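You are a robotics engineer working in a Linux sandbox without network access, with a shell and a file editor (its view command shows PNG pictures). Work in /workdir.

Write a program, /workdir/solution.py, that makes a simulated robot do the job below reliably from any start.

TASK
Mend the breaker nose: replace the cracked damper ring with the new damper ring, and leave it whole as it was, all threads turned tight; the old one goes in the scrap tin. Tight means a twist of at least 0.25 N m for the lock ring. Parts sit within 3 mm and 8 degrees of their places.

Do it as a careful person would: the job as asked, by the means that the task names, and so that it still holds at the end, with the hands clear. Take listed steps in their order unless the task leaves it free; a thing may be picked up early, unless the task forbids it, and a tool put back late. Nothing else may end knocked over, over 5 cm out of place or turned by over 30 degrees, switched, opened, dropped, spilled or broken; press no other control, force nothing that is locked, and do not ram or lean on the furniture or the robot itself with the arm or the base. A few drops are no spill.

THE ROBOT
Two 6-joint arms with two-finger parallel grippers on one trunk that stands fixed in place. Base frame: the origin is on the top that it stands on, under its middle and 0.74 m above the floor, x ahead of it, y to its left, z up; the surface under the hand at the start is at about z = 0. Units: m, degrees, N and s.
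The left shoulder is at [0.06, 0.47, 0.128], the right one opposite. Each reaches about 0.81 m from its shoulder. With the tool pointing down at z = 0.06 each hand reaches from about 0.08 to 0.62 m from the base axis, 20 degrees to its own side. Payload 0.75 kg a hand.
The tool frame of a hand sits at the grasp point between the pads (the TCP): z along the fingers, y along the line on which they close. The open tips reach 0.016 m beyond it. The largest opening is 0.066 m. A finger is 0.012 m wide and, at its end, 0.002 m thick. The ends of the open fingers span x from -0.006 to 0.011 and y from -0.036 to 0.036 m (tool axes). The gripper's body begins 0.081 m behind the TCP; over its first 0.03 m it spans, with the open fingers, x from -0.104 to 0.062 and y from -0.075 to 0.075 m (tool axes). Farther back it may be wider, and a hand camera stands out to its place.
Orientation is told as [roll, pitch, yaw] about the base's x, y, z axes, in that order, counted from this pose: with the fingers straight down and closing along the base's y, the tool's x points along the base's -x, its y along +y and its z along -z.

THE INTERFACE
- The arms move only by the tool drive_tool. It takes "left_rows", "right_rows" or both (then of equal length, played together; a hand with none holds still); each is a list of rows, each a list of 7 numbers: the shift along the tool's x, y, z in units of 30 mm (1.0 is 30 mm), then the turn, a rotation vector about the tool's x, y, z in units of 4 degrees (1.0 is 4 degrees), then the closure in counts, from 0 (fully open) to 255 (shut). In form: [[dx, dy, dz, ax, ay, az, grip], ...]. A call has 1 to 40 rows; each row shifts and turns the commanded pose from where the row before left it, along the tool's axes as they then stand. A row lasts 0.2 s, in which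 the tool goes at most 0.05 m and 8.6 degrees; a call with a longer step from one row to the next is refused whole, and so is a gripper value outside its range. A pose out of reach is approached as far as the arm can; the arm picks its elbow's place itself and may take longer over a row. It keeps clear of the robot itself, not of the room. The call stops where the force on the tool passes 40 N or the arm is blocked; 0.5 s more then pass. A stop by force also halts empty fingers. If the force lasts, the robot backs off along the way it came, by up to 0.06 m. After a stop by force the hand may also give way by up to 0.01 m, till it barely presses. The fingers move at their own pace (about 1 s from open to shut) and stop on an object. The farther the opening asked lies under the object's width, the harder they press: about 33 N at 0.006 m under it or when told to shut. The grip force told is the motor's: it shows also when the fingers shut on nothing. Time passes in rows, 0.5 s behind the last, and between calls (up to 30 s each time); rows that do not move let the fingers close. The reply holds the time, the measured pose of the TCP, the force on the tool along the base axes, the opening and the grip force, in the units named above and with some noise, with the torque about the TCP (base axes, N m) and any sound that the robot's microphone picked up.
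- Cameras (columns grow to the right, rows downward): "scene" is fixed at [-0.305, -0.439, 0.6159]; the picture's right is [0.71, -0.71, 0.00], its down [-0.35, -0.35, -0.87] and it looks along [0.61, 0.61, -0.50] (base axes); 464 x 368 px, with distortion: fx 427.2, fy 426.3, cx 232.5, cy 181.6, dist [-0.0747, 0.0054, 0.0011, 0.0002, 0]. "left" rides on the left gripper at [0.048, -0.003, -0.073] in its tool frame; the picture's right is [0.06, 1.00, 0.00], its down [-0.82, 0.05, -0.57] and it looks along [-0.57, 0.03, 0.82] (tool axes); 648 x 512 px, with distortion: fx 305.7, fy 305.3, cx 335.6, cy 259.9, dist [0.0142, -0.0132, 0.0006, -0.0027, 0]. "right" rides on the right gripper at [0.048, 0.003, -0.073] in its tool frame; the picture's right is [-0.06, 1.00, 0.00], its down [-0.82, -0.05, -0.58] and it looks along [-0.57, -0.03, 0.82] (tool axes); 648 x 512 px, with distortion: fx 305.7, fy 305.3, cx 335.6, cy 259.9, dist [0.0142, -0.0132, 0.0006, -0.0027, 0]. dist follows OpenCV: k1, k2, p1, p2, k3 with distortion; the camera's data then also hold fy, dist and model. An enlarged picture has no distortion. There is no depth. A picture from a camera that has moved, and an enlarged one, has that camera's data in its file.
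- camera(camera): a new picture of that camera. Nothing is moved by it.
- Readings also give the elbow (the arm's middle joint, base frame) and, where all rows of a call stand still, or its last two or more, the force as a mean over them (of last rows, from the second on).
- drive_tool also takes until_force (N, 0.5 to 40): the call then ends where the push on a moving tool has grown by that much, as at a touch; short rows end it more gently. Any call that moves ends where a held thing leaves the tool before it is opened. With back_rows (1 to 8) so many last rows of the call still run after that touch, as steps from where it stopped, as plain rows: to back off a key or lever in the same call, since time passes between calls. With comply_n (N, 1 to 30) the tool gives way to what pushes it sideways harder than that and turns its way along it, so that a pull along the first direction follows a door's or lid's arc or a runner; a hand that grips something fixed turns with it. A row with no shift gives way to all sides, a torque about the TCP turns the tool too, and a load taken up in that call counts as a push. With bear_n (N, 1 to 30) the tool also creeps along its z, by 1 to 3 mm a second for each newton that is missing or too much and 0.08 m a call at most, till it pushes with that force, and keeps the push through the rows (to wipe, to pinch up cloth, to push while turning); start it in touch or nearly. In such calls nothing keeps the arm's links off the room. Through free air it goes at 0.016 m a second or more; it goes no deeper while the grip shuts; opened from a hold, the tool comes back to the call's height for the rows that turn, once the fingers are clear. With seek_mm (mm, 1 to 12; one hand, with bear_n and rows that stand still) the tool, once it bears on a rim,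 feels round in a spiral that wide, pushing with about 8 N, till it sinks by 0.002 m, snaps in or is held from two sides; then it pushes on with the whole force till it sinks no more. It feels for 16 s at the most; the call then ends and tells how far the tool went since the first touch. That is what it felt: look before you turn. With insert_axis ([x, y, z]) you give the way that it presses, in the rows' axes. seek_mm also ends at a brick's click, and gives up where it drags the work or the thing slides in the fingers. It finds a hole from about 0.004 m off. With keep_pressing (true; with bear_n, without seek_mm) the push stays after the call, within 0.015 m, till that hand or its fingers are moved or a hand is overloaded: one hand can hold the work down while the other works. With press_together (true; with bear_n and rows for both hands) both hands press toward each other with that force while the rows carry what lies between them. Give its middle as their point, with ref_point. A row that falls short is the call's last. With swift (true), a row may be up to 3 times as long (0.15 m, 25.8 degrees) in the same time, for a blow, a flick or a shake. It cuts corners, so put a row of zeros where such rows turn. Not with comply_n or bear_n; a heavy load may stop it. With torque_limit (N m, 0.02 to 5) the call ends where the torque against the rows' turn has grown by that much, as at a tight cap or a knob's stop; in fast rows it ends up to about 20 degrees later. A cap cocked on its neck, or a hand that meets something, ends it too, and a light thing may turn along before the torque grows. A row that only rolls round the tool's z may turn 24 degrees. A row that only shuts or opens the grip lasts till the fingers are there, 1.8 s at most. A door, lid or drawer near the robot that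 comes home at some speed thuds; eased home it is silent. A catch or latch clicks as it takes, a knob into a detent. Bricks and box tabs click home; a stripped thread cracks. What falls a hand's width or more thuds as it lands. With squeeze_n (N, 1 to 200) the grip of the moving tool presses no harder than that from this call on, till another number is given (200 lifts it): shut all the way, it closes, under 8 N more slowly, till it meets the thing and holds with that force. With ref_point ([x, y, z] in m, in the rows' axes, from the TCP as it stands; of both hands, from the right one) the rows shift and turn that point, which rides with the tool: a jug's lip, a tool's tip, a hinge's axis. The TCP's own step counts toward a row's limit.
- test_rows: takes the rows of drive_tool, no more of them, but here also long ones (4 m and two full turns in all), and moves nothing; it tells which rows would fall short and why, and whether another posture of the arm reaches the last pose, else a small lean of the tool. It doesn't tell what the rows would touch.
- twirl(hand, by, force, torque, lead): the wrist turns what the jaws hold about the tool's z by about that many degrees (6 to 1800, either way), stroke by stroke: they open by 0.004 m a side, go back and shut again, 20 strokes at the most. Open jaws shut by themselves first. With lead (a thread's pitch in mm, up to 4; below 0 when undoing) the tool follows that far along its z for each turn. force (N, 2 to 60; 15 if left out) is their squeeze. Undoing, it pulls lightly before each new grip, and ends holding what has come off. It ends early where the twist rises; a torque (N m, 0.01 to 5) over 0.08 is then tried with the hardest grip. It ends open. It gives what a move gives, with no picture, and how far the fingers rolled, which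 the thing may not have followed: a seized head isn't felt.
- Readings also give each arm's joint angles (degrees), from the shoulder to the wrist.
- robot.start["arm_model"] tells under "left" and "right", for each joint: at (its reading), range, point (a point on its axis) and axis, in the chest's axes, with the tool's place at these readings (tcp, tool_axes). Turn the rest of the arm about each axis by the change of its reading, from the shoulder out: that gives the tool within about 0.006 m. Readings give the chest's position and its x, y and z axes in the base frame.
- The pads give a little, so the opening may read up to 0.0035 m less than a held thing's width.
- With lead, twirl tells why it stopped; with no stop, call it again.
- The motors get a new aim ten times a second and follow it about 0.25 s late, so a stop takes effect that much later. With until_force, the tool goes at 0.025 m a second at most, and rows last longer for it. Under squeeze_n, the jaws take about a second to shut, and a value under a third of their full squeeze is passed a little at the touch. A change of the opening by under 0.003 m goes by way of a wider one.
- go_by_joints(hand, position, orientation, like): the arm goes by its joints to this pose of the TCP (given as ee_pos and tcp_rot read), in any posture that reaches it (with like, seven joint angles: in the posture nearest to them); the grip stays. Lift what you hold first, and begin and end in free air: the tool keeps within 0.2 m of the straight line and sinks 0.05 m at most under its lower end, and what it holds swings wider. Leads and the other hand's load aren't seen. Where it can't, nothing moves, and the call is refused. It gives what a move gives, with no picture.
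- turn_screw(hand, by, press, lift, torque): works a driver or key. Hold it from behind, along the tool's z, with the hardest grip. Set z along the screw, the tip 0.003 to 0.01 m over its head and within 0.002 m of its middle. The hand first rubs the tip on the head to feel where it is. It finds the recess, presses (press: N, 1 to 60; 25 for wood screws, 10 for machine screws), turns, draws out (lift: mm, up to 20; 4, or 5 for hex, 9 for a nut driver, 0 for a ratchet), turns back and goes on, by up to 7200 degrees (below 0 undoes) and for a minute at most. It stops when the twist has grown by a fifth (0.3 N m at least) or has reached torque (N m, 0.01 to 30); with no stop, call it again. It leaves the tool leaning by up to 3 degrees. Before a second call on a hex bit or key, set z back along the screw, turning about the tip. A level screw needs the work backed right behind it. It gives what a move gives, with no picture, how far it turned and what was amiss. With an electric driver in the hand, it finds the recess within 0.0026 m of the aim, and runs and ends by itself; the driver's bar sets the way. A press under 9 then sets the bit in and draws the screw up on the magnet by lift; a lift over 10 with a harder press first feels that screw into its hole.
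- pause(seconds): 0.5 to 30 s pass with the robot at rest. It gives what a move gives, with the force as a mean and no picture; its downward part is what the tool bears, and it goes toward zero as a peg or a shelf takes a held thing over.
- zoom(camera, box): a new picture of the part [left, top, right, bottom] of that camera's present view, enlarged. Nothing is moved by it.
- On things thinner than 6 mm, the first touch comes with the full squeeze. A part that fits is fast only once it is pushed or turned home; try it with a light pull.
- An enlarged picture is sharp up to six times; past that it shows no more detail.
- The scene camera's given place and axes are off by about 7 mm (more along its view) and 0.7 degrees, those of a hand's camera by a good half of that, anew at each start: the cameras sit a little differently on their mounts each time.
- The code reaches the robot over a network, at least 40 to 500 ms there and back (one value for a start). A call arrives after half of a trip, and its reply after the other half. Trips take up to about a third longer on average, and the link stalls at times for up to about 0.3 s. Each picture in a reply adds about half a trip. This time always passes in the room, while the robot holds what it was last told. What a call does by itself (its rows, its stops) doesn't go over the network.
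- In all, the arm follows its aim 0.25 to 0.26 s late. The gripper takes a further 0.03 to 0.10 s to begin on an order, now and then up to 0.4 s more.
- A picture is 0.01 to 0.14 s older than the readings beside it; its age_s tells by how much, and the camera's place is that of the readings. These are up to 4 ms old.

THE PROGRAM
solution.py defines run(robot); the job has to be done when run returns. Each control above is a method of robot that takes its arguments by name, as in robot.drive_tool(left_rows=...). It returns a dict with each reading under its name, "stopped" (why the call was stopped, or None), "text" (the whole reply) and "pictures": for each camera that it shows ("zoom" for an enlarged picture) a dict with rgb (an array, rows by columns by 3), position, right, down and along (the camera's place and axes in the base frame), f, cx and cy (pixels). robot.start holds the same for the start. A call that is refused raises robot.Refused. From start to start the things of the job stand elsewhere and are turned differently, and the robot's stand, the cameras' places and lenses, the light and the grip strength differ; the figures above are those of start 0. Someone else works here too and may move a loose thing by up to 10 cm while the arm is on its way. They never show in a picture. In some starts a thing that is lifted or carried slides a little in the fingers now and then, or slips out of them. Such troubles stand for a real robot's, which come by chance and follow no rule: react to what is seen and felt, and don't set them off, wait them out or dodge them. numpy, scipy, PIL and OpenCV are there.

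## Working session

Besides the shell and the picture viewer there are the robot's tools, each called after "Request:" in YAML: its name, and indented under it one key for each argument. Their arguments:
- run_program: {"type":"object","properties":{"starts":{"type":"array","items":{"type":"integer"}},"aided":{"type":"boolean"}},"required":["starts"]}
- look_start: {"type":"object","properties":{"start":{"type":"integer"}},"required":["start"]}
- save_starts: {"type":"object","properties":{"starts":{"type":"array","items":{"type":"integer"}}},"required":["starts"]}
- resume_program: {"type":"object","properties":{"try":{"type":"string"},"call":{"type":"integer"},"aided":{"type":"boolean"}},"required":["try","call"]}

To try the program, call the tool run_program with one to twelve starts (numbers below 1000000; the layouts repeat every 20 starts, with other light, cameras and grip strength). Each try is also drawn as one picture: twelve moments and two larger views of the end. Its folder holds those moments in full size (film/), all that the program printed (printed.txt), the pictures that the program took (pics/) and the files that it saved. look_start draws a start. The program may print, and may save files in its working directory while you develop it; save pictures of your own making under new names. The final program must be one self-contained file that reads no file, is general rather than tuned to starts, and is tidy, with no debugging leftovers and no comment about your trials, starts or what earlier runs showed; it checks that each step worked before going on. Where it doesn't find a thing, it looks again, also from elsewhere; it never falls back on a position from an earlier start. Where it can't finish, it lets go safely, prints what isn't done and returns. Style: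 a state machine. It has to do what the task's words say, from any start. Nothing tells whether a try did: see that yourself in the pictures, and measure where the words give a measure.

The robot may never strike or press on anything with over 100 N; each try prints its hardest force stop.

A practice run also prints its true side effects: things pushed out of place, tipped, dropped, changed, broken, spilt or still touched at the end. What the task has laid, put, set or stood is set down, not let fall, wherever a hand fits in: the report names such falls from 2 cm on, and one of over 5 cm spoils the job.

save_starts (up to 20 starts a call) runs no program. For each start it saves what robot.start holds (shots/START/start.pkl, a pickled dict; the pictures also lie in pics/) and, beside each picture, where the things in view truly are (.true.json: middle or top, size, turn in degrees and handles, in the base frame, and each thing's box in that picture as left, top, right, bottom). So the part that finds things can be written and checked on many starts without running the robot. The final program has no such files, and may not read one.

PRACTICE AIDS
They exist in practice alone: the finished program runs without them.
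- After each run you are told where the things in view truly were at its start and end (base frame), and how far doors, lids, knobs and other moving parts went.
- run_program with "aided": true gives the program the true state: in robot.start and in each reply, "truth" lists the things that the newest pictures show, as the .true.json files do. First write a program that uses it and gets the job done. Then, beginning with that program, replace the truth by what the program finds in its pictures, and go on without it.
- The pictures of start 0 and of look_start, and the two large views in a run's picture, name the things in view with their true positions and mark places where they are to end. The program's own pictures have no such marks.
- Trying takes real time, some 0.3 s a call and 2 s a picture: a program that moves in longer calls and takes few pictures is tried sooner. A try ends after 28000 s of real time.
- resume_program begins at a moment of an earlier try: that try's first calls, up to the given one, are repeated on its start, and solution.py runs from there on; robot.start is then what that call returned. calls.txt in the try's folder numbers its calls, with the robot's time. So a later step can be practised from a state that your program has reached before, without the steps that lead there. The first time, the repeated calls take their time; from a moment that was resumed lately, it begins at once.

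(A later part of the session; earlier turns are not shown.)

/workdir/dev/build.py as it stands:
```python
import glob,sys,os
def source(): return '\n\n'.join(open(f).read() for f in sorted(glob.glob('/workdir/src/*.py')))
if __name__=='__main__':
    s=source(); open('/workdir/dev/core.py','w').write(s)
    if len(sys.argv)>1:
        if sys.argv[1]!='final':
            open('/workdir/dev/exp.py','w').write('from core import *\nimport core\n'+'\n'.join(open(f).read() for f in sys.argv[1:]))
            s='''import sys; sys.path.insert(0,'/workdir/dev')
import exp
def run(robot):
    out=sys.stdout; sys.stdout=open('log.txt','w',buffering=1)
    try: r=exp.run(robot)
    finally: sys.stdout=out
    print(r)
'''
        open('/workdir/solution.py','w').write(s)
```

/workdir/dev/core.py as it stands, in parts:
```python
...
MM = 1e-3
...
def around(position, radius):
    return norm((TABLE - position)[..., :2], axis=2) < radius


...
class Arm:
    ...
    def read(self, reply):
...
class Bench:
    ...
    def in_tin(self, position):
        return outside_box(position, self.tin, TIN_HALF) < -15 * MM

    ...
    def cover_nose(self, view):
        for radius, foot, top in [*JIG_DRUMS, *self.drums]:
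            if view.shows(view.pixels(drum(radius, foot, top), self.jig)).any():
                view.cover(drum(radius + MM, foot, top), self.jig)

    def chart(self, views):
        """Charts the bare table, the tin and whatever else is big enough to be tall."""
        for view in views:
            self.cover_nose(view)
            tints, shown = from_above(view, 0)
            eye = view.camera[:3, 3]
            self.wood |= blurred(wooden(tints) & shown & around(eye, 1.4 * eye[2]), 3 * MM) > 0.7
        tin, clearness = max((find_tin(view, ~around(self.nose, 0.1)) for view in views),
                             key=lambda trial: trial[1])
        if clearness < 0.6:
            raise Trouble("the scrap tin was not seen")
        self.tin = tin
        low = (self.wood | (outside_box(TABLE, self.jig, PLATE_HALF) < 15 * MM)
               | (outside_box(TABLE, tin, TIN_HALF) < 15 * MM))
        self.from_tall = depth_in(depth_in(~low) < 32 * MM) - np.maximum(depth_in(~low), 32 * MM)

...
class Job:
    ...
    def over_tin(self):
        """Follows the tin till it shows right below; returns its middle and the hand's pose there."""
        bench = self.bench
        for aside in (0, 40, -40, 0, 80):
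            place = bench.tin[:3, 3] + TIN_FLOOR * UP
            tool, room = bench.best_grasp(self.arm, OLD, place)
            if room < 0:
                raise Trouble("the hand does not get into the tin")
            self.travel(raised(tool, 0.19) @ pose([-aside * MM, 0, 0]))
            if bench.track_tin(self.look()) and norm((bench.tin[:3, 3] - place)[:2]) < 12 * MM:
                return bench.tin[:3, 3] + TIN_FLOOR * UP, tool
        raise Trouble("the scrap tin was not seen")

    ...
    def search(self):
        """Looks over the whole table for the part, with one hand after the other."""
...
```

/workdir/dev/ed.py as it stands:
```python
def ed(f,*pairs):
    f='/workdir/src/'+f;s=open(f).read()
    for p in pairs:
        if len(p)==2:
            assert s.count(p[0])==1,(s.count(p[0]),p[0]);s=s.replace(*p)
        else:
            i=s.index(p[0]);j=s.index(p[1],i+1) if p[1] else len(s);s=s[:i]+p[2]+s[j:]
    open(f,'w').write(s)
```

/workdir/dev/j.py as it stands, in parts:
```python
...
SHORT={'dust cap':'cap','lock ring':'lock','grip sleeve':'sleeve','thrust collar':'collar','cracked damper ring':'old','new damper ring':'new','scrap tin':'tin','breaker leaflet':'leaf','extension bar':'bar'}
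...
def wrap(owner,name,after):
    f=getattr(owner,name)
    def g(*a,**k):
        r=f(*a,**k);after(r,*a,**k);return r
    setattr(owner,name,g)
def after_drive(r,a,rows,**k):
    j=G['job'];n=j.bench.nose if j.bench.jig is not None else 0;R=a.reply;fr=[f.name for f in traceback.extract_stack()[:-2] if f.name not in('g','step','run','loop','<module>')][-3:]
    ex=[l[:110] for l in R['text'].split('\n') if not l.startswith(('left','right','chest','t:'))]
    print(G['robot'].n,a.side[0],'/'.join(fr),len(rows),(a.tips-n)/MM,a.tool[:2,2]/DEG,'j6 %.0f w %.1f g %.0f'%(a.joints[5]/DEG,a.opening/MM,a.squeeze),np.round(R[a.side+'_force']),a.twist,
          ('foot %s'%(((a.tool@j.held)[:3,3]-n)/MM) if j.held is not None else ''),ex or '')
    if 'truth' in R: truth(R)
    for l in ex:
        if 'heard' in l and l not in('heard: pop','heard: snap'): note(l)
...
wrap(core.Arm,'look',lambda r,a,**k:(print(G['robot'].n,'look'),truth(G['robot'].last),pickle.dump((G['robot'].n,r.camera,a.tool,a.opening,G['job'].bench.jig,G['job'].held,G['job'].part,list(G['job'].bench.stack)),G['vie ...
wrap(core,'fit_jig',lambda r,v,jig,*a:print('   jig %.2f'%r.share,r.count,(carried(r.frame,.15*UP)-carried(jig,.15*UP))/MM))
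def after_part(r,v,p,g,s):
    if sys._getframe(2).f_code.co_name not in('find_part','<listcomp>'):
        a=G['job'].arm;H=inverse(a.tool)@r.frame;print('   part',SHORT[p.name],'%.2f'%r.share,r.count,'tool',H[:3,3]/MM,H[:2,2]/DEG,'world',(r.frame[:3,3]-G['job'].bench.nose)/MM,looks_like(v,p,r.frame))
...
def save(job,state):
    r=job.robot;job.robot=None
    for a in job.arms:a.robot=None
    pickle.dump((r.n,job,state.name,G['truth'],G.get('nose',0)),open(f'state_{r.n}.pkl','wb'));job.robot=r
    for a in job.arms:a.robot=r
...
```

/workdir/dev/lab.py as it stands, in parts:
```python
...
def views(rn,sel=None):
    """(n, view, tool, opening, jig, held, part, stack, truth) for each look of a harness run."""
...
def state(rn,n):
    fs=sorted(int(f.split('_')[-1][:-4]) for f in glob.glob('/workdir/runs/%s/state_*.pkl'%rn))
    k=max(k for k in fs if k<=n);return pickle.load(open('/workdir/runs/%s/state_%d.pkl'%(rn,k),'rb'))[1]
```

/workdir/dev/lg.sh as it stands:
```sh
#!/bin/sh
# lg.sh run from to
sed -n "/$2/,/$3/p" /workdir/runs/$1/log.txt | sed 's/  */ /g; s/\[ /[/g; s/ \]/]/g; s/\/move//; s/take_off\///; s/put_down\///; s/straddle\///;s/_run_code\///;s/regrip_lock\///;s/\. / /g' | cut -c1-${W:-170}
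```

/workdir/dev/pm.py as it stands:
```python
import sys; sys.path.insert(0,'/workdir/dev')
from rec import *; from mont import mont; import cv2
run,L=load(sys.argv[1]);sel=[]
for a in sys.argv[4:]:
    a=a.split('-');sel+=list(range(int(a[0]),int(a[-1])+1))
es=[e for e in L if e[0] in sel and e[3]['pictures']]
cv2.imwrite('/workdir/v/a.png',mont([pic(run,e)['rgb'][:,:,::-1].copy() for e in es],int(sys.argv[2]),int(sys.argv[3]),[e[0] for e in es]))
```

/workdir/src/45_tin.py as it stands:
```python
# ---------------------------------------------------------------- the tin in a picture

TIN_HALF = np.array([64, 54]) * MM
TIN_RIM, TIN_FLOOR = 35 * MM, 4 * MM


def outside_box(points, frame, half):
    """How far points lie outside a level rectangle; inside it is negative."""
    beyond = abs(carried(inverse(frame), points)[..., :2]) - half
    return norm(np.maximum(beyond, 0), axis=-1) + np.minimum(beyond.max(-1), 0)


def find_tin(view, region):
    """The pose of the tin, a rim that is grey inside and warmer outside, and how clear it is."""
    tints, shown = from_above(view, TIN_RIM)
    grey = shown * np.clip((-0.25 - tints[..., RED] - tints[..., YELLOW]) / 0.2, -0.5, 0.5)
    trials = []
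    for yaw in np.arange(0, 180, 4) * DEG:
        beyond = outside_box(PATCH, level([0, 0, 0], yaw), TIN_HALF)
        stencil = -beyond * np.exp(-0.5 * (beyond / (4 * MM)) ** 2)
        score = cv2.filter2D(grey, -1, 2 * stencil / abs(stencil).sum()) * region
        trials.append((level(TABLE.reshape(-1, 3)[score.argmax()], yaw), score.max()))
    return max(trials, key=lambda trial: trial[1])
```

```bash
cd /workdir; dev/lg.sh 015_start20 '== 135 PUT' '== 149' | grep -v " T " | head -30; for r in runs/015_start* runs/014*; do sed -n '/PUT_DOWN old/,/CHOOSE/p' $r/log.txt | grep " tin " | grep -v " T "| cut -c1-12 | tr '\n' ' '; done; python3 dev/pm.py runs/015_start20 3 600 137-142
```

```text
== 135 PUT_DOWN old t 252 real 507
136 l over_tin/travel 11 [-109.8 -97.1 195.] [1.8 -5.4] j6 52 w 42.5 g 32 [1 -2 0.] 0.07 foot [-111 -97.4 190.] 
137 look
 part old 0.88 105 tool [0.8 -0.1 21.8] [0.9 0.] world [-110.5 -97 189.2] True
138 look
 part old 0.87 103 tool [0.8 -0.1 21.8] [0.9 0.1] world [-110.5 -97 189.3] True
139 l over_tin/travel 5 [-72.8 -114.2 194.9] [3.5 -10.9] j6 48 w 42.5 g 32 [-4 15 -9.] -0.05 foot [-73.2 -115 189.2] 
140 look
 part old 0.90 107 tool [0.9 -0.1 21.7] [0.9 0.1] world [-73.4 -114.4 189.1] True
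141 l over_tin/travel 6 [-145.6 -79 195.] [0.2 0.2] j6 56 w 42.5 g 32 [0 -9 3.] 0.04 foot [-146.4 -78.7 189.3] 
142 look
 part old 0.84 99 tool [0.8 -0.1 21.8] [1 0.1] world [-146.2 -78.4 188.9] True
 tin 0.50 [-113.6 -95.8 0.]
143 l put_down 8 [-110.9 -95.9 49.1] [0.1 0.6] j6 52 w 42.5 g 32 [1 -7 -1.] -0.04 foot [-111.6 -95.6 43.3] 
144 look
 part old 0.90 106 tool [0.8 -0.1 21.7] [0.9 0.1] world [-111.3 -94.9 43.1] True
145 l glide 8 [-110.6 -95.1 10.6] [0.2 0.8] j6 52 w 42.5 g 32 [2 -8 -1.] -0.03 foot [-111.3 -94.7 4.9] 
146 l press/glide 5 [-110.4 -97 8.2] [0.3 0.] j6 52 w 42.5 g 32 [2 -12 9.] 0.04 foot [-111.1 -96.7 2.4] 
147 l let_go/grip 2 [-110.4 -97 6.6] [0.3 -0.2] j6 52 w 58.2 g 0 [3 -13 1.] -0.02 foot [-111.2 -96.7 0.9] 
148 l glide 8 [-110.9 -96.1 50.4] [0.2 0.4] j6 52 w 58.2 g 0 [-0 0 -2.] 0.02 
149 look
 find old [-111.3 -96.6 2.4]
== 149 CHOOSE old t 272 real 563
   tin 0.50     tin 0.59     tin 0.61     tin 0.63     tin 0.64     tin 0.64     tin 0.66     tin 0.63     tin 0.66     tin 0.57     tin 0.67  
```

View /workdir/v/a.png

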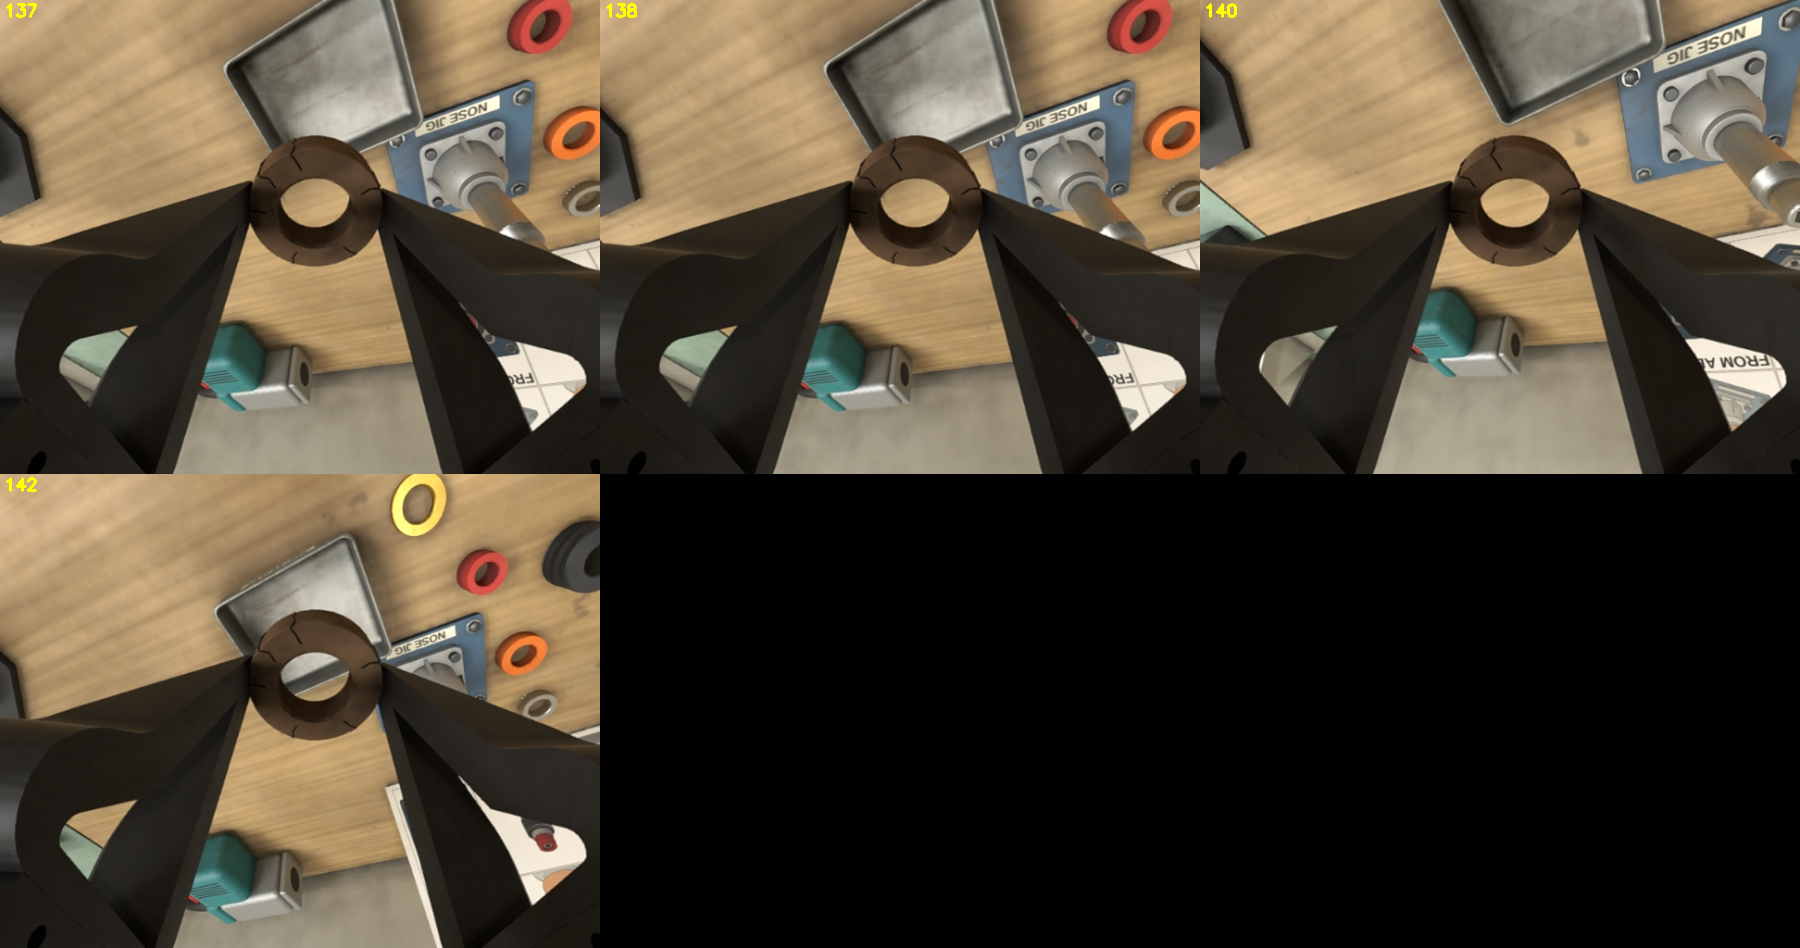

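```bash
cd /workdir/dev; python3 - <<'E'
from ed import ed
ed('45_tin.py',('''        score = cv2.filter2D(grey, -1, 2 * stencil / abs(stencil).sum()) * region
''','''        stencil /= abs(stencil).sum()
        in_sight = cv2.filter2D(shown.astype("f4"), -1, abs(stencil))
        score = 2 * cv2.filter2D(grey, -1, stencil) / np.maximum(in_sight, 0.7) * region
'''))
E
python3 build.py; cat > t14.py <<'E'
from lab import *
from multiprocessing import Pool
cv2.setNumThreads(1)
def job(rn):
    b=state(rn,100).bench;o=[]
    for n,v,tool,op,jig,held,p0,stack,T in views(rn):
        if n<=30 or (held is not None and b.in_tin(tool[:3,3]) and tool[2,3]>.15):
            if n in(5,20): continue
            b.stack=stack;b.cover_nose(v);reg=~around(b.nose,.1)
            if n>30: reg&=around(b.tin[:3,3],.14)
            t=find_tin(v,around(b.tin[:3,3],.012))[1];f,c=find_tin(v,reg&~around(b.tin[:3,3],.03))
            o.append('%s%.0f/%.0f'%('*' if n>30 else '',t*100,c*100))
    print(rn,' '.join(o),flush=True)
Pool(2).map(job,['015_start%d'%s for s in [20,21,23,30,31,34,35,38]]+['014_start5','014_start8'])
E
export OMP_NUM_THREADS=1 OPENBLAS_NUM_THREADS=1; time python3 t14.py
```

```text
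015_start23 89/56 0/55 93/44 35/48 15/39 59/50 88/47 92/40 90/66 91/56 *84/40
015_start20 78/46 37/45 24/32 84/60 85/40 57/56 81/48 32/31 87/50 77/43 *58/34 *59/34 *50/27 *72/37
015_start30 85/64 0/44 78/46 18/51 53/41 88/45 66/48 56/41 83/49 85/46 *91/43
015_start21 74/45 3/51 51/28 82/45 59/43 48/60 83/48 49/30 84/48 73/49 *83/40
015_start31 87/50 0/54 49/40 27/59 10/44 13/57 88/46 82/60 94/45 94/45 *88/44
015_start35 83/44 0/45 51/38 14/42 0/49 49/37 82/49 65/39 84/47 88/46 *83/45
015_start34 79/44 0/49 64/34 55/42 23/46 1/43 83/43 42/31 88/45 61/60 *85/45
015_start38 64/47 0/49 43/31 42/44 16/43 0/52 87/47 43/31 95/46 66/47 *91/45
014_start5 81/52 0/53 90/41 22/55 36/43 74/55 81/50 81/40 78/52 90/50 *80/37
014_start8 86/45 0/53 45/31 39/43 15/41 0/46 84/51 57/36 94/51 73/68 *88/43
real	1m42.015s
user	2m54.369s
sys	0m1.810s
```

```bash
cd /workdir/dev; python3 - <<'E'
from ed import ed
ed('70_bench.py',('clearness < 0.6','clearness < 0.72'))
ed('80_job.py',('for aside in (0, 40, -40, 0, 80):','for aside in (0, -25, 30, -50, 0):'))
s=open('j.py').read().replace("'chest','t:'))","'chest','t:','head'))").replace("    pickle.dump((r.n,job,","    if state.name not in('SURVEY','CHART') or r.n==0: pickle.dump((r.n,job,")
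s=s.replace("wrap(core,'fit_jig',lambda r,v,jig,*a:print(","wrap(core,'find_jig',lambda r,*a:print('   JIG',r and '%.2f %d'%(r.share,r.count)))\nwrap(core,'find_on_spindle',lambda r,v,p,*a:print('   spindle',SHORT[p.name],r and round(r/MM,1)))\nwrap(core,'fit_jig',lambda r,v,jig,*a:sys._getframe(2).f_code.co_name=='sight' and print(").replace("not in('find_part','<listcomp>')","not in('find_part','find_on_spindle')")
open('j.py','w').write(s)
E
cd ..; python3 dev/build.py dev/j.py; cd dev; python3 -c "import exp"; cat > chk.py <<'E'
"""Poor man's lint: undefined and unused names and attributes."""
import ast,builtins,re,sys
s=open(sys.argv[1] if sys.argv[1:] else '/workdir/dev/core.py').read();t=ast.parse(s)
D=set(dir(builtins));U=set();A=set();AU=set()
for n in ast.walk(t):
    if isinstance(n,(ast.FunctionDef,ast.ClassDef)): D.add(n.name);A.add(n.name)
    elif isinstance(n,ast.Name): (U if isinstance(n.ctx,ast.Load) else D).add(n.id)
    elif isinstance(n,ast.arg): D.add(n.arg)
    elif isinstance(n,ast.alias): D.add(n.asname or n.name)
    elif isinstance(n,ast.ExceptHandler): D.add(n.name)
    elif isinstance(n,ast.Attribute):
        if isinstance(n.ctx,ast.Store): A.add(n.attr)
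        else:
            AU.add(n.attr)
            if re.search(r'(^|\.)(self|arm|bench|view|chain)$',ast.unparse(n.value)): U.add('.'+n.attr)
print('undefined',[u for u in U if (u[1:] not in A if u[0]=='.' else u not in D)])
print('unused',sorted(d for d in (D|A)-set(dir(builtins))-U-AU if d))
print('long',[i+1 for i,l in enumerate(s.split('\n')) if len(l)>110])
E
python3 chk.py
```

```text
undefined []
unused ['WAIST', '_', '__init__', 'choose', 'give_up', 'inspect', 'pick_up', 'recover', 'screw', 'search', 'slide_on', 'survey', 'take_off', 'unscrew', 'withdraw']
long [511, 545, 653, 975, 1216]
```

Request:
run_program:
  starts: [20,24,27,30,32,38,39,22,26,29,36,37]
  aided: true

```text
start 20: the program crashed; ended at 24 s after 15 calls; force stops 0; side effects: none; picture: runs/016_start20/film.png
truly, at the start (base frame, m): new damper ring middle [0.289, 0.136, 0.007], turned 169.0 degrees; grip sleeve middle [0.285, 0.04, 0.105], turned -90.0 degrees; lock ring middle [0.285, 0.04, 0.127], turned -90.0 degrees; dust cap middle [0.285, 0.04, 0.145], turned -90.0 degrees; cracked damper ring middle [0.285, 0.04, 0.073], turned -90.0 degrees; scrap tin top [0.175, -0.059, 0.004], turned -86.0 degrees; scrap tin middle [0.175, -0.059, 0.018], turned -86.0 degrees; breaker leaflet middle [0.532, 0.169, 0.133], turned -88.0 degrees
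truly, at the end (base frame, m): new damper ring middle [0.289, 0.136, 0.007], turned 169.0 degrees; thrust collar middle [0.285, 0.04, 0.084], turned -90.0 degrees; grip sleeve middle [0.285, 0.04, 0.105], turned -90.0 degrees; lock ring middle [0.285, 0.04, 0.127], turned -90.0 degrees; dust cap middle [0.285, 0.04, 0.145], turned -90.0 degrees; cracked damper ring middle [0.285, 0.04, 0.073], turned -90.0 degrees; scrap tin top [0.175, -0.059, 0.004], turned -86.0 degrees; breaker leaflet middle [0.532, 0.169, 0.133], turned -88.0 degrees; demolition breaker middle [0.539, -0.374, 0.04], turned -90.0 degrees; scrap tin middle [0.175, -0.059, 0.018], turned -86.0 degrees; extension bar middle [-0.015, 0.34, 0.009], turned -94.0 degrees
Traceback (most recent call last):
  File "solution.py", line 5, in run
    try: r=exp.run(robot)
           ~~~~~~~^^^^^^^
  File "/workdir/dev/exp.py", line 60, in run
    return loop(Job(robot),State.SURVEY)
  File "/workdir/dev/exp.py", line 48, in loop
    save(job,state);print('==',job.robot.n,state.name,job.part and SHORT[job.part.name],'t %.0f real %.0f'%(job.arm.reply['t'],time.time()-t0));n=job.troubles;old=state
                               ^^^^^^^^^^^
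AttributeError: 'NoneType' object has no attribute 'n'

start 24: the program crashed; ended at 25 s after 15 calls; force stops 0; side effects: none; picture: runs/016_start24/film.png
truly, at the start (base frame, m): new damper ring middle [0.266, 0.086, 0.007], turned -176.0 degrees; grip sleeve middle [0.235, -0.01, 0.105], turned -90.0 degrees; lock ring middle [0.235, -0.01, 0.127], turned -90.0 degrees; dust cap middle [0.235, -0.01, 0.145], turned -90.0 degrees; cracked damper ring middle [0.235, -0.01, 0.073], turned -90.0 degrees; scrap tin top [0.193, -0.207, 0.004], turned -88.0 degrees; scrap tin middle [0.193, -0.207, 0.018], turned -88.0 degrees; breaker leaflet middle [0.496, 0.092, 0.133], turned -86.0 degrees
truly, at the end (base frame, m): new damper ring middle [0.266, 0.086, 0.007], turned -176.0 degrees; grip sleeve middle [0.235, -0.01, 0.105], turned -90.0 degrees; lock ring middle [0.235, -0.01, 0.127], turned -90.0 degrees; dust cap middle [0.235, -0.01, 0.145], turned -90.0 degrees; cracked damper ring middle [0.235, -0.01, 0.073], turned -90.0 degrees; scrap tin top [0.193, -0.207, 0.004], turned -88.0 degrees; demolition breaker middle [0.489, -0.424, 0.04], turned -90.0 degrees; breaker leaflet middle [0.496, 0.092, 0.133], turned -86.0 degrees; scrap tin middle [0.193, -0.207, 0.018], turned -88.0 degrees; extension bar middle [-0.065, 0.29, 0.009], turned -94.0 degrees
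Traceback (most recent call last):
  File "solution.py", line 5, in run
    try: r=exp.run(robot)
           ~~~~~~~^^^^^^^
  File "/workdir/dev/exp.py", line 60, in run
    return loop(Job(robot),State.SURVEY)
  File "/workdir/dev/exp.py", line 48, in loop
    save(job,state);print('==',job.robot.n,state.name,job.part and SHORT[job.part.name],'t %.0f real %.0f'%(job.arm.reply['t'],time.time()-t0));n=job.troubles;old=state
                               ^^^^^^^^^^^
AttributeError: 'NoneType' object has no attribute 'n'

start 27: the program crashed; ended at 30 s after 15 calls; force stops 0; side effects: none; picture: runs/016_start27/film.png
truly, at the start (base frame, m): new damper ring middle [0.095, 0.196, 0.007], turned -4.0 degrees; grip sleeve middle [0.185, -0.01, 0.105], turned -90.0 degrees; lock ring middle [0.185, -0.01, 0.127], turned -90.0 degrees; dust cap middle [0.185, -0.01, 0.145], turned -90.0 degrees; cracked damper ring middle [0.185, -0.01, 0.073], turned -90.0 degrees; scrap tin top [0.165, -0.257, 0.004], turned -96.0 degrees; breaker leaflet middle [0.363, 0.087, 0.133], turned -80.0 degrees; scrap tin middle [0.165, -0.257, 0.018], turned -96.0 degrees; demolition breaker middle [0.439, -0.424, 0.04], turned -90.0 degrees
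truly, at the end (base frame, m): new damper ring middle [0.095, 0.196, 0.007], turned -4.0 degrees; thrust collar middle [0.185, -0.01, 0.084], turned -90.0 degrees; grip sleeve middle [0.185, -0.01, 0.105], turned -90.0 degrees; lock ring middle [0.185, -0.01, 0.127], turned -90.0 degrees; dust cap middle [0.185, -0.01, 0.145], turned -90.0 degrees; cracked damper ring middle [0.185, -0.01, 0.073], turned -90.0 degrees; scrap tin top [0.165, -0.257, 0.004], turned -96.0 degrees; breaker leaflet middle [0.363, 0.087, 0.133], turned -80.0 degrees; demolition breaker middle [0.439, -0.424, 0.04], turned -90.0 degrees; scrap tin middle [0.165, -0.257, 0.018], turned -96.0 degrees
Traceback (most recent call last):
  File "solution.py", line 5, in run
    try: r=exp.run(robot)
           ~~~~~~~^^^^^^^
  File "/workdir/dev/exp.py", line 60, in run
    return loop(Job(robot),State.SURVEY)
  File "/workdir/dev/exp.py", line 48, in loop
    save(job,state);print('==',job.robot.n,state.name,job.part and SHORT[job.part.name],'t %.0f real %.0f'%(job.arm.reply['t'],time.time()-t0));n=job.troubles;old=state
                               ^^^^^^^^^^^
AttributeError: 'NoneType' object has no attribute 'n'

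start 30: the program crashed; ended at 29 s after 15 calls; force stops 0; side effects: none; picture: runs/016_start30/film.png
truly, at the start (base frame, m): new damper ring middle [0.326, 0.128, 0.007], turned 85.0 degrees; grip sleeve middle [0.335, -0.01, 0.105], turned -90.0 degrees; lock ring middle [0.335, -0.01, 0.127], turned -90.0 degrees; dust cap middle [0.335, -0.01, 0.145], turned -90.0 degrees; cracked damper ring middle [0.335, -0.01, 0.073], turned -90.0 degrees; scrap tin top [0.444, -0.183, 0.004], turned -61.0 degrees; breaker leaflet middle [0.502, 0.149, 0.133], turned -90.0 degrees; scrap tin middle [0.444, -0.183, 0.018], turned -61.0 degrees; extension bar middle [0.035, 0.29, 0.009], turned -94.0 degrees
truly, at the end (base frame, m): new damper ring middle [0.326, 0.128, 0.007], turned 85.0 degrees; thrust collar middle [0.335, -0.01, 0.084], turned -90.0 degrees; grip sleeve middle [0.335, -0.01, 0.105], turned -90.0 degrees; lock ring middle [0.335, -0.01, 0.127], turned -90.0 degrees; dust cap middle [0.335, -0.01, 0.145], turned -90.0 degrees; cracked damper ring middle [0.335, -0.01, 0.073], turned -90.0 degrees; scrap tin top [0.444, -0.183, 0.004], turned -61.0 degrees; breaker leaflet middle [0.502, 0.149, 0.133], turned -90.0 degrees; scrap tin middle [0.444, -0.183, 0.018], turned -61.0 degrees; extension bar middle [0.035, 0.29, 0.009], turned -94.0 degrees; demolition breaker middle [0.589, -0.424, 0.04], turned -90.0 degrees
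Traceback (most recent call last):
  File "solution.py", line 5, in run
    try: r=exp.run(robot)
           ~~~~~~~^^^^^^^
  File "/workdir/dev/exp.py", line 60, in run
    return loop(Job(robot),State.SURVEY)
  File "/workdir/dev/exp.py", line 48, in loop
    save(job,state);print('==',job.robot.n,state.name,job.part and SHORT[job.part.name],'t %.0f real %.0f'%(job.arm.reply['t'],time.time()-t0));n=job.troubles;old=state
                               ^^^^^^^^^^^
AttributeError: 'NoneType' object has no attribute 'n'

start 32: the program crashed; ended at 20 s after 7 calls; force stops 0; side effects: none; picture: runs/016_start32/film.png
truly, at the start (base frame, m): new damper ring middle [0.283, 0.162, 0.007], turned 31.0 degrees; thrust collar middle [0.285, 0.04, 0.084], turned -90.0 degrees; grip sleeve middle [0.285, 0.04, 0.105], turned -90.0 degrees; lock ring middle [0.285, 0.04, 0.127], turned -90.0 degrees; dust cap middle [0.285, 0.04, 0.145], turned -90.0 degrees; cracked damper ring middle [0.285, 0.04, 0.073], turned -90.0 degrees; scrap tin top [0.212, -0.148, 0.004], turned -92.0 degrees; breaker leaflet middle [0.478, 0.076, 0.133], turned -86.0 degrees; scrap tin middle [0.212, -0.148, 0.018], turned -92.0 degrees
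truly, at the end (base frame, m): new damper ring middle [0.283, 0.162, 0.007], turned 31.0 degrees; thrust collar middle [0.285, 0.04, 0.084], turned -90.0 degrees; grip sleeve middle [0.285, 0.04, 0.105], turned -90.0 degrees; lock ring middle [0.285, 0.04, 0.127], turned -90.0 degrees; dust cap middle [0.285, 0.04, 0.145], turned -90.0 degrees; cracked damper ring middle [0.285, 0.04, 0.073], turned -90.0 degrees; scrap tin top [0.212, -0.148, 0.004], turned -92.0 degrees; breaker leaflet middle [0.478, 0.076, 0.133], turned -86.0 degrees; scrap tin middle [0.212, -0.148, 0.018], turned -92.0 degrees; demolition breaker middle [0.539, -0.374, 0.04], turned -90.0 degrees
Traceback (most recent call last):
  File "solution.py", line 5, in run
    try: r=exp.run(robot)
           ~~~~~~~^^^^^^^
  File "/workdir/dev/exp.py", line 60, in run
    return loop(Job(robot),State.SURVEY)
  File "/workdir/dev/exp.py", line 48, in loop
    save(job,state);print('==',job.robot.n,state.name,job.part and SHORT[job.part.name],'t %.0f real %.0f'%(job.arm.reply['t'],time.time()-t0));n=job.troubles;old=state
                               ^^^^^^^^^^^
AttributeError: 'NoneType' object has no attribute 'n'

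start 38: the program crashed; ended at 6 s after 2 calls; force stops 0; side effects: none; picture: runs/016_start38/film.png
truly, at the start (base frame, m): new damper ring middle [0.114, -0.018, 0.007], turned 36.0 degrees; grip sleeve middle [0.235, -0.01, 0.105], turned -90.0 degrees; lock ring middle [0.235, -0.01, 0.127], turned -90.0 degrees; dust cap middle [0.235, -0.01, 0.145], turned -90.0 degrees; cracked damper ring middle [0.235, -0.01, 0.073], turned -90.0 degrees; scrap tin top [0.174, -0.243, 0.004], turned -123.0 degrees; scrap tin middle [0.174, -0.243, 0.018], turned -123.0 degrees; breaker leaflet middle [0.481, 0.038, 0.133], turned -85.0 degrees; demolition breaker middle [0.489, -0.424, 0.04], turned -90.0 degrees
truly, at the end (base frame, m): new damper ring middle [0.114, -0.018, 0.007], turned 36.0 degrees; thrust collar middle [0.235, -0.01, 0.084], turned -90.0 degrees; grip sleeve middle [0.235, -0.01, 0.105], turned -90.0 degrees; lock ring middle [0.235, -0.01, 0.127], turned -90.0 degrees; dust cap middle [0.235, -0.01, 0.145], turned -90.0 degrees; cracked damper ring middle [0.235, -0.01, 0.073], turned -90.0 degrees; scrap tin top [0.174, -0.243, 0.004], turned -123.0 degrees; demolition breaker middle [0.489, -0.424, 0.04], turned -90.0 degrees; scrap tin middle [0.174, -0.243, 0.018], turned -123.0 degrees
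Traceback (most recent call last):
  File "solution.py", line 5, in run
    try: r=exp.run(robot)
           ~~~~~~~^^^^^^^
  File "/workdir/dev/exp.py", line 60, in run
    return loop(Job(robot),State.SURVEY)
  File "/workdir/dev/exp.py", line 48, in loop
    save(job,state);print('==',job.robot.n,state.name,job.part and SHORT[job.part.name],'t %.0f real %.0f'%(job.arm.reply['t'],time.time()-t0));n=job.troubles;old=state
                               ^^^^^^^^^^^
AttributeError: 'NoneType' object has no attribute 'n'

start 39: the program crashed; ended at 32 s after 15 calls; force stops 0; side effects: none; picture: runs/016_start39/film.png
truly, at the start (base frame, m): new damper ring middle [0.212, -0.129, 0.007], turned -162.0 degrees; thrust collar middle [0.235, -0.01, 0.084], turned -90.0 degrees; grip sleeve middle [0.235, -0.01, 0.105], turned -90.0 degrees; lock ring middle [0.235, -0.01, 0.127], turned -90.0 degrees; dust cap middle [0.235, -0.01, 0.145], turned -90.0 degrees; cracked damper ring middle [0.235, -0.01, 0.073], turned -90.0 degrees; scrap tin top [0.192, -0.255, 0.004], turned -91.0 degrees; scrap tin middle [0.192, -0.255, 0.018], turned -91.0 degrees; demolition breaker middle [0.489, -0.424, 0.04], turned -90.0 degrees; breaker leaflet middle [0.432, 0.112, 0.133], turned -88.0 degrees
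truly, at the end (base frame, m): new damper ring middle [0.212, -0.129, 0.007], turned -162.0 degrees; thrust collar middle [0.235, -0.01, 0.084], turned -90.0 degrees; grip sleeve middle [0.235, -0.01, 0.105], turned -90.0 degrees; lock ring middle [0.235, -0.01, 0.127], turned -90.0 degrees; dust cap middle [0.235, -0.01, 0.145], turned -90.0 degrees; cracked damper ring middle [0.235, -0.01, 0.073], turned -90.0 degrees; scrap tin top [0.192, -0.255, 0.004], turned -91.0 degrees; breaker leaflet middle [0.432, 0.112, 0.133], turned -88.0 degrees; demolition breaker middle [0.489, -0.424, 0.04], turned -90.0 degrees; scrap tin middle [0.192, -0.255, 0.018], turned -91.0 degrees
Traceback (most recent call last):
  File "solution.py", line 5, in run
    try: r=exp.run(robot)
           ~~~~~~~^^^^^^^
  File "/workdir/dev/exp.py", line 60, in run
    return loop(Job(robot),State.SURVEY)
  File "/workdir/dev/exp.py", line 48, in loop
    save(job,state);print('==',job.robot.n,state.name,job.part and SHORT[job.part.name],'t %.0f real %.0f'%(job.arm.reply['t'],time.time()-t0));n=job.troubles;old=state
                               ^^^^^^^^^^^
AttributeError: 'NoneType' object has no attribute 'n'

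start 22: the program crashed; ended at 36 s after 15 calls; force stops 0; side effects: none; picture: runs/016_start22/film.png
truly, at the start (base frame, m): new damper ring middle [0.277, 0.255, 0.007], turned -21.0 degrees; grip sleeve middle [0.235, 0.04, 0.105], turned -90.0 degrees; lock ring middle [0.235, 0.04, 0.127], turned -90.0 degrees; dust cap middle [0.235, 0.04, 0.145], turned -90.0 degrees; cracked damper ring middle [0.235, 0.04, 0.073], turned -90.0 degrees; scrap tin top [0.151, -0.134, 0.004], turned -91.0 degrees; breaker leaflet middle [0.469, 0.06, 0.133], turned -91.0 degrees; demolition breaker middle [0.489, -0.374, 0.04], turned -90.0 degrees
truly, at the end (base frame, m): new damper ring middle [0.277, 0.255, 0.007], turned -21.0 degrees; thrust collar middle [0.235, 0.04, 0.084], turned -90.0 degrees; grip sleeve middle [0.235, 0.04, 0.105], turned -90.0 degrees; lock ring middle [0.235, 0.04, 0.127], turned -90.0 degrees; dust cap middle [0.235, 0.04, 0.145], turned -90.0 degrees; cracked damper ring middle [0.235, 0.04, 0.073], turned -90.0 degrees; scrap tin top [0.151, -0.134, 0.004], turned -91.0 degrees; demolition breaker middle [0.489, -0.374, 0.04], turned -90.0 degrees; breaker leaflet middle [0.469, 0.06, 0.133], turned -91.0 degrees; scrap tin middle [0.151, -0.134, 0.018], turned -91.0 degrees
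Traceback (most recent call last):
  File "solution.py", line 5, in run
    try: r=exp.run(robot)
           ~~~~~~~^^^^^^^
  File "/workdir/dev/exp.py", line 60, in run
    return loop(Job(robot),State.SURVEY)
  File "/workdir/dev/exp.py", line 48, in loop
    save(job,state);print('==',job.robot.n,state.name,job.part and SHORT[job.part.name],'t %.0f real %.0f'%(job.arm.reply['t'],time.time()-t0));n=job.troubles;old=state
                               ^^^^^^^^^^^
AttributeError: 'NoneType' object has no attribute 'n'

start 26: the program crashed; ended at 38 s after 15 calls; force stops 0; side effects: none; picture: runs/016_start26/film.png
truly, at the start (base frame, m): new damper ring middle [0.211, 0.12, 0.007], turned -54.0 degrees; grip sleeve middle [0.285, -0.01, 0.105], turned -90.0 degrees; lock ring middle [0.285, -0.01, 0.127], turned -90.0 degrees; dust cap middle [0.285, -0.01, 0.145], turned -90.0 degrees; cracked damper ring middle [0.285, -0.01, 0.073], turned -90.0 degrees; scrap tin top [0.198, -0.217, 0.004], turned -79.0 degrees; scrap tin middle [0.198, -0.217, 0.018], turned -79.0 degrees; breaker leaflet middle [0.498, -0.059, 0.133], turned -100.0 degrees
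truly, at the end (base frame, m): new damper ring middle [0.211, 0.12, 0.007], turned -54.0 degrees; thrust collar middle [0.285, -0.01, 0.084], turned -90.0 degrees; grip sleeve middle [0.285, -0.01, 0.105], turned -90.0 degrees; lock ring middle [0.285, -0.01, 0.127], turned -90.0 degrees; dust cap middle [0.285, -0.01, 0.145], turned -90.0 degrees; cracked damper ring middle [0.285, -0.01, 0.073], turned -90.0 degrees; scrap tin top [0.198, -0.217, 0.004], turned -79.0 degrees; demolition breaker middle [0.539, -0.424, 0.04], turned -90.0 degrees; scrap tin middle [0.198, -0.217, 0.018], turned -79.0 degrees; breaker leaflet middle [0.498, -0.059, 0.133], turned -100.0 degrees; extension bar middle [-0.015, 0.29, 0.009], turned -94.0 degrees
Traceback (most recent call last):
  File "solution.py", line 5, in run
    try: r=exp.run(robot)
           ~~~~~~~^^^^^^^
  File "/workdir/dev/exp.py", line 60, in run
    return loop(Job(robot),State.SURVEY)
  File "/workdir/dev/exp.py", line 48, in loop
    save(job,state);print('==',job.robot.n,state.name,job.part and SHORT[job.part.name],'t %.0f real %.0f'%(job.arm.reply['t'],time.time()-t0));n=job.troubles;old=state
                               ^^^^^^^^^^^
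AttributeError: 'NoneType' object has no attribute 'n'

start 29: the program crashed; ended at 41 s after 15 calls; force stops 0; side effects: none; picture: runs/016_start29/film.png
truly, at the start (base frame, m): new damper ring middle [0.303, 0.08, 0.007], turned -21.0 degrees; thrust collar middle [0.235, -0.01, 0.084], turned -90.0 degrees; grip sleeve middle [0.235, -0.01, 0.105], turned -90.0 degrees; lock ring middle [0.235, -0.01, 0.127], turned -90.0 degrees; dust cap middle [0.235, -0.01, 0.145], turned -90.0 degrees; cracked damper ring middle [0.235, -0.01, 0.073], turned -90.0 degrees; scrap tin top [0.184, -0.189, 0.004], turned -127.0 degrees; breaker leaflet middle [0.482, 0.139, 0.133], turned -94.0 degrees; scrap tin middle [0.184, -0.189, 0.018], turned -127.0 degrees
truly, at the end (base frame, m): new damper ring middle [0.303, 0.08, 0.007], turned -21.0 degrees; thrust collar middle [0.235, -0.01, 0.084], turned -90.0 degrees; grip sleeve middle [0.235, -0.01, 0.105], turned -90.0 degrees; lock ring middle [0.235, -0.01, 0.127], turned -90.0 degrees; dust cap middle [0.235, -0.01, 0.145], turned -90.0 degrees; cracked damper ring middle [0.235, -0.01, 0.073], turned -90.0 degrees; scrap tin top [0.184, -0.189, 0.004], turned -127.0 degrees; breaker leaflet middle [0.482, 0.139, 0.133], turned -94.0 degrees; demolition breaker middle [0.489, -0.424, 0.04], turned -90.0 degrees; scrap tin middle [0.184, -0.189, 0.018], turned -127.0 degrees
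Traceback (most recent call last):
  File "solution.py", line 5, in run
    try: r=exp.run(robot)
           ~~~~~~~^^^^^^^
  File "/workdir/dev/exp.py", line 60, in run
    return loop(Job(robot),State.SURVEY)
  File "/workdir/dev/exp.py", line 48, in loop
    save(job,state);print('==',job.robot.n,state.name,job.part and SHORT[job.part.name],'t %.0f real %.0f'%(job.arm.reply['t'],time.time()-t0));n=job.troubles;old=state
                               ^^^^^^^^^^^
AttributeError: 'NoneType' object has no attribute 'n'

start 36: the program crashed; ended at 24 s after 15 calls; force stops 0; side effects: none; picture: runs/016_start36/film.png
truly, at the start (base frame, m): new damper ring middle [0.295, 0.205, 0.007], turned -72.0 degrees; thrust collar middle [0.285, 0.04, 0.084], turned -90.0 degrees; grip sleeve middle [0.285, 0.04, 0.105], turned -90.0 degrees; lock ring middle [0.285, 0.04, 0.127], turned -90.0 degrees; dust cap middle [0.285, 0.04, 0.145], turned -90.0 degrees; cracked damper ring middle [0.285, 0.04, 0.073], turned -90.0 degrees; scrap tin top [0.233, -0.143, 0.004], turned -64.0 degrees; breaker leaflet middle [0.491, 0.0, 0.133], turned -87.0 degrees; scrap tin middle [0.233, -0.143, 0.018], turned -64.0 degrees
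truly, at the end (base frame, m): new damper ring middle [0.295, 0.205, 0.007], turned -72.0 degrees; thrust collar middle [0.285, 0.04, 0.084], turned -90.0 degrees; grip sleeve middle [0.285, 0.04, 0.105], turned -90.0 degrees; lock ring middle [0.285, 0.04, 0.127], turned -90.0 degrees; dust cap middle [0.285, 0.04, 0.145], turned -90.0 degrees; cracked damper ring middle [0.285, 0.04, 0.073], turned -90.0 degrees; scrap tin top [0.233, -0.143, 0.004], turned -64.0 degrees; demolition breaker middle [0.539, -0.374, 0.04], turned -90.0 degrees; breaker leaflet middle [0.491, 0.0, 0.133], turned -87.0 degrees; scrap tin middle [0.233, -0.143, 0.018], turned -64.0 degrees
Traceback (most recent call last):
  File "solution.py", line 5, in run
    try: r=exp.run(robot)
           ~~~~~~~^^^^^^^
  File "/workdir/dev/exp.py", line 60, in run
    return loop(Job(robot),State.SURVEY)
  File "/workdir/dev/exp.py", line 48, in loop
    save(job,state);print('==',job.robot.n,state.name,job.part and SHORT[job.part.name],'t %.0f real %.0f'%(job.arm.reply['t'],time.time()-t0));n=job.troubles;old=state
                               ^^^^^^^^^^^
AttributeError: 'NoneType' object has no attribute 'n'

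start 37: the program crashed; ended at 35 s after 15 calls; force stops 0; side effects: none; picture: runs/016_start37/film.png
truly, at the start (base frame, m): new damper ring middle [0.113, 0.086, 0.007], turned -110.0 degrees; thrust collar middle [0.235, -0.01, 0.084], turned -90.0 degrees; grip sleeve middle [0.235, -0.01, 0.105], turned -90.0 degrees; lock ring middle [0.235, -0.01, 0.127], turned -90.0 degrees; dust cap middle [0.235, -0.01, 0.145], turned -90.0 degrees; cracked damper ring middle [0.235, -0.01, 0.073], turned -90.0 degrees; scrap tin top [0.182, -0.2, 0.004], turned -102.0 degrees; breaker leaflet middle [0.453, 0.078, 0.133], turned -81.0 degrees; scrap tin middle [0.182, -0.2, 0.018], turned -102.0 degrees; demolition breaker middle [0.489, -0.424, 0.04], turned -90.0 degrees
truly, at the end (base frame, m): new damper ring middle [0.113, 0.086, 0.007], turned -110.0 degrees; thrust collar middle [0.235, -0.01, 0.084], turned -90.0 degrees; grip sleeve middle [0.235, -0.01, 0.105], turned -90.0 degrees; lock ring middle [0.235, -0.01, 0.127], turned -90.0 degrees; dust cap middle [0.235, -0.01, 0.145], turned -90.0 degrees; cracked damper ring middle [0.235, -0.01, 0.073], turned -90.0 degrees; scrap tin top [0.182, -0.2, 0.004], turned -102.0 degrees; breaker leaflet middle [0.453, 0.078, 0.133], turned -81.0 degrees; demolition breaker middle [0.489, -0.424, 0.04], turned -90.0 degrees; scrap tin middle [0.182, -0.2, 0.018], turned -102.0 degrees
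Traceback (most recent call last):
  File "solution.py", line 5, in run
    try: r=exp.run(robot)
           ~~~~~~~^^^^^^^
  File "/workdir/dev/exp.py", line 60, in run
    return loop(Job(robot),State.SURVEY)
  File "/workdir/dev/exp.py", line 48, in loop
    save(job,state);print('==',job.robot.n,state.name,job.part and SHORT[job.part.name],'t %.0f real %.0f'%(job.arm.reply['t'],time.time()-t0));n=job.troubles;old=state
                               ^^^^^^^^^^^
AttributeError: 'NoneType' object has no attribute 'n'
```

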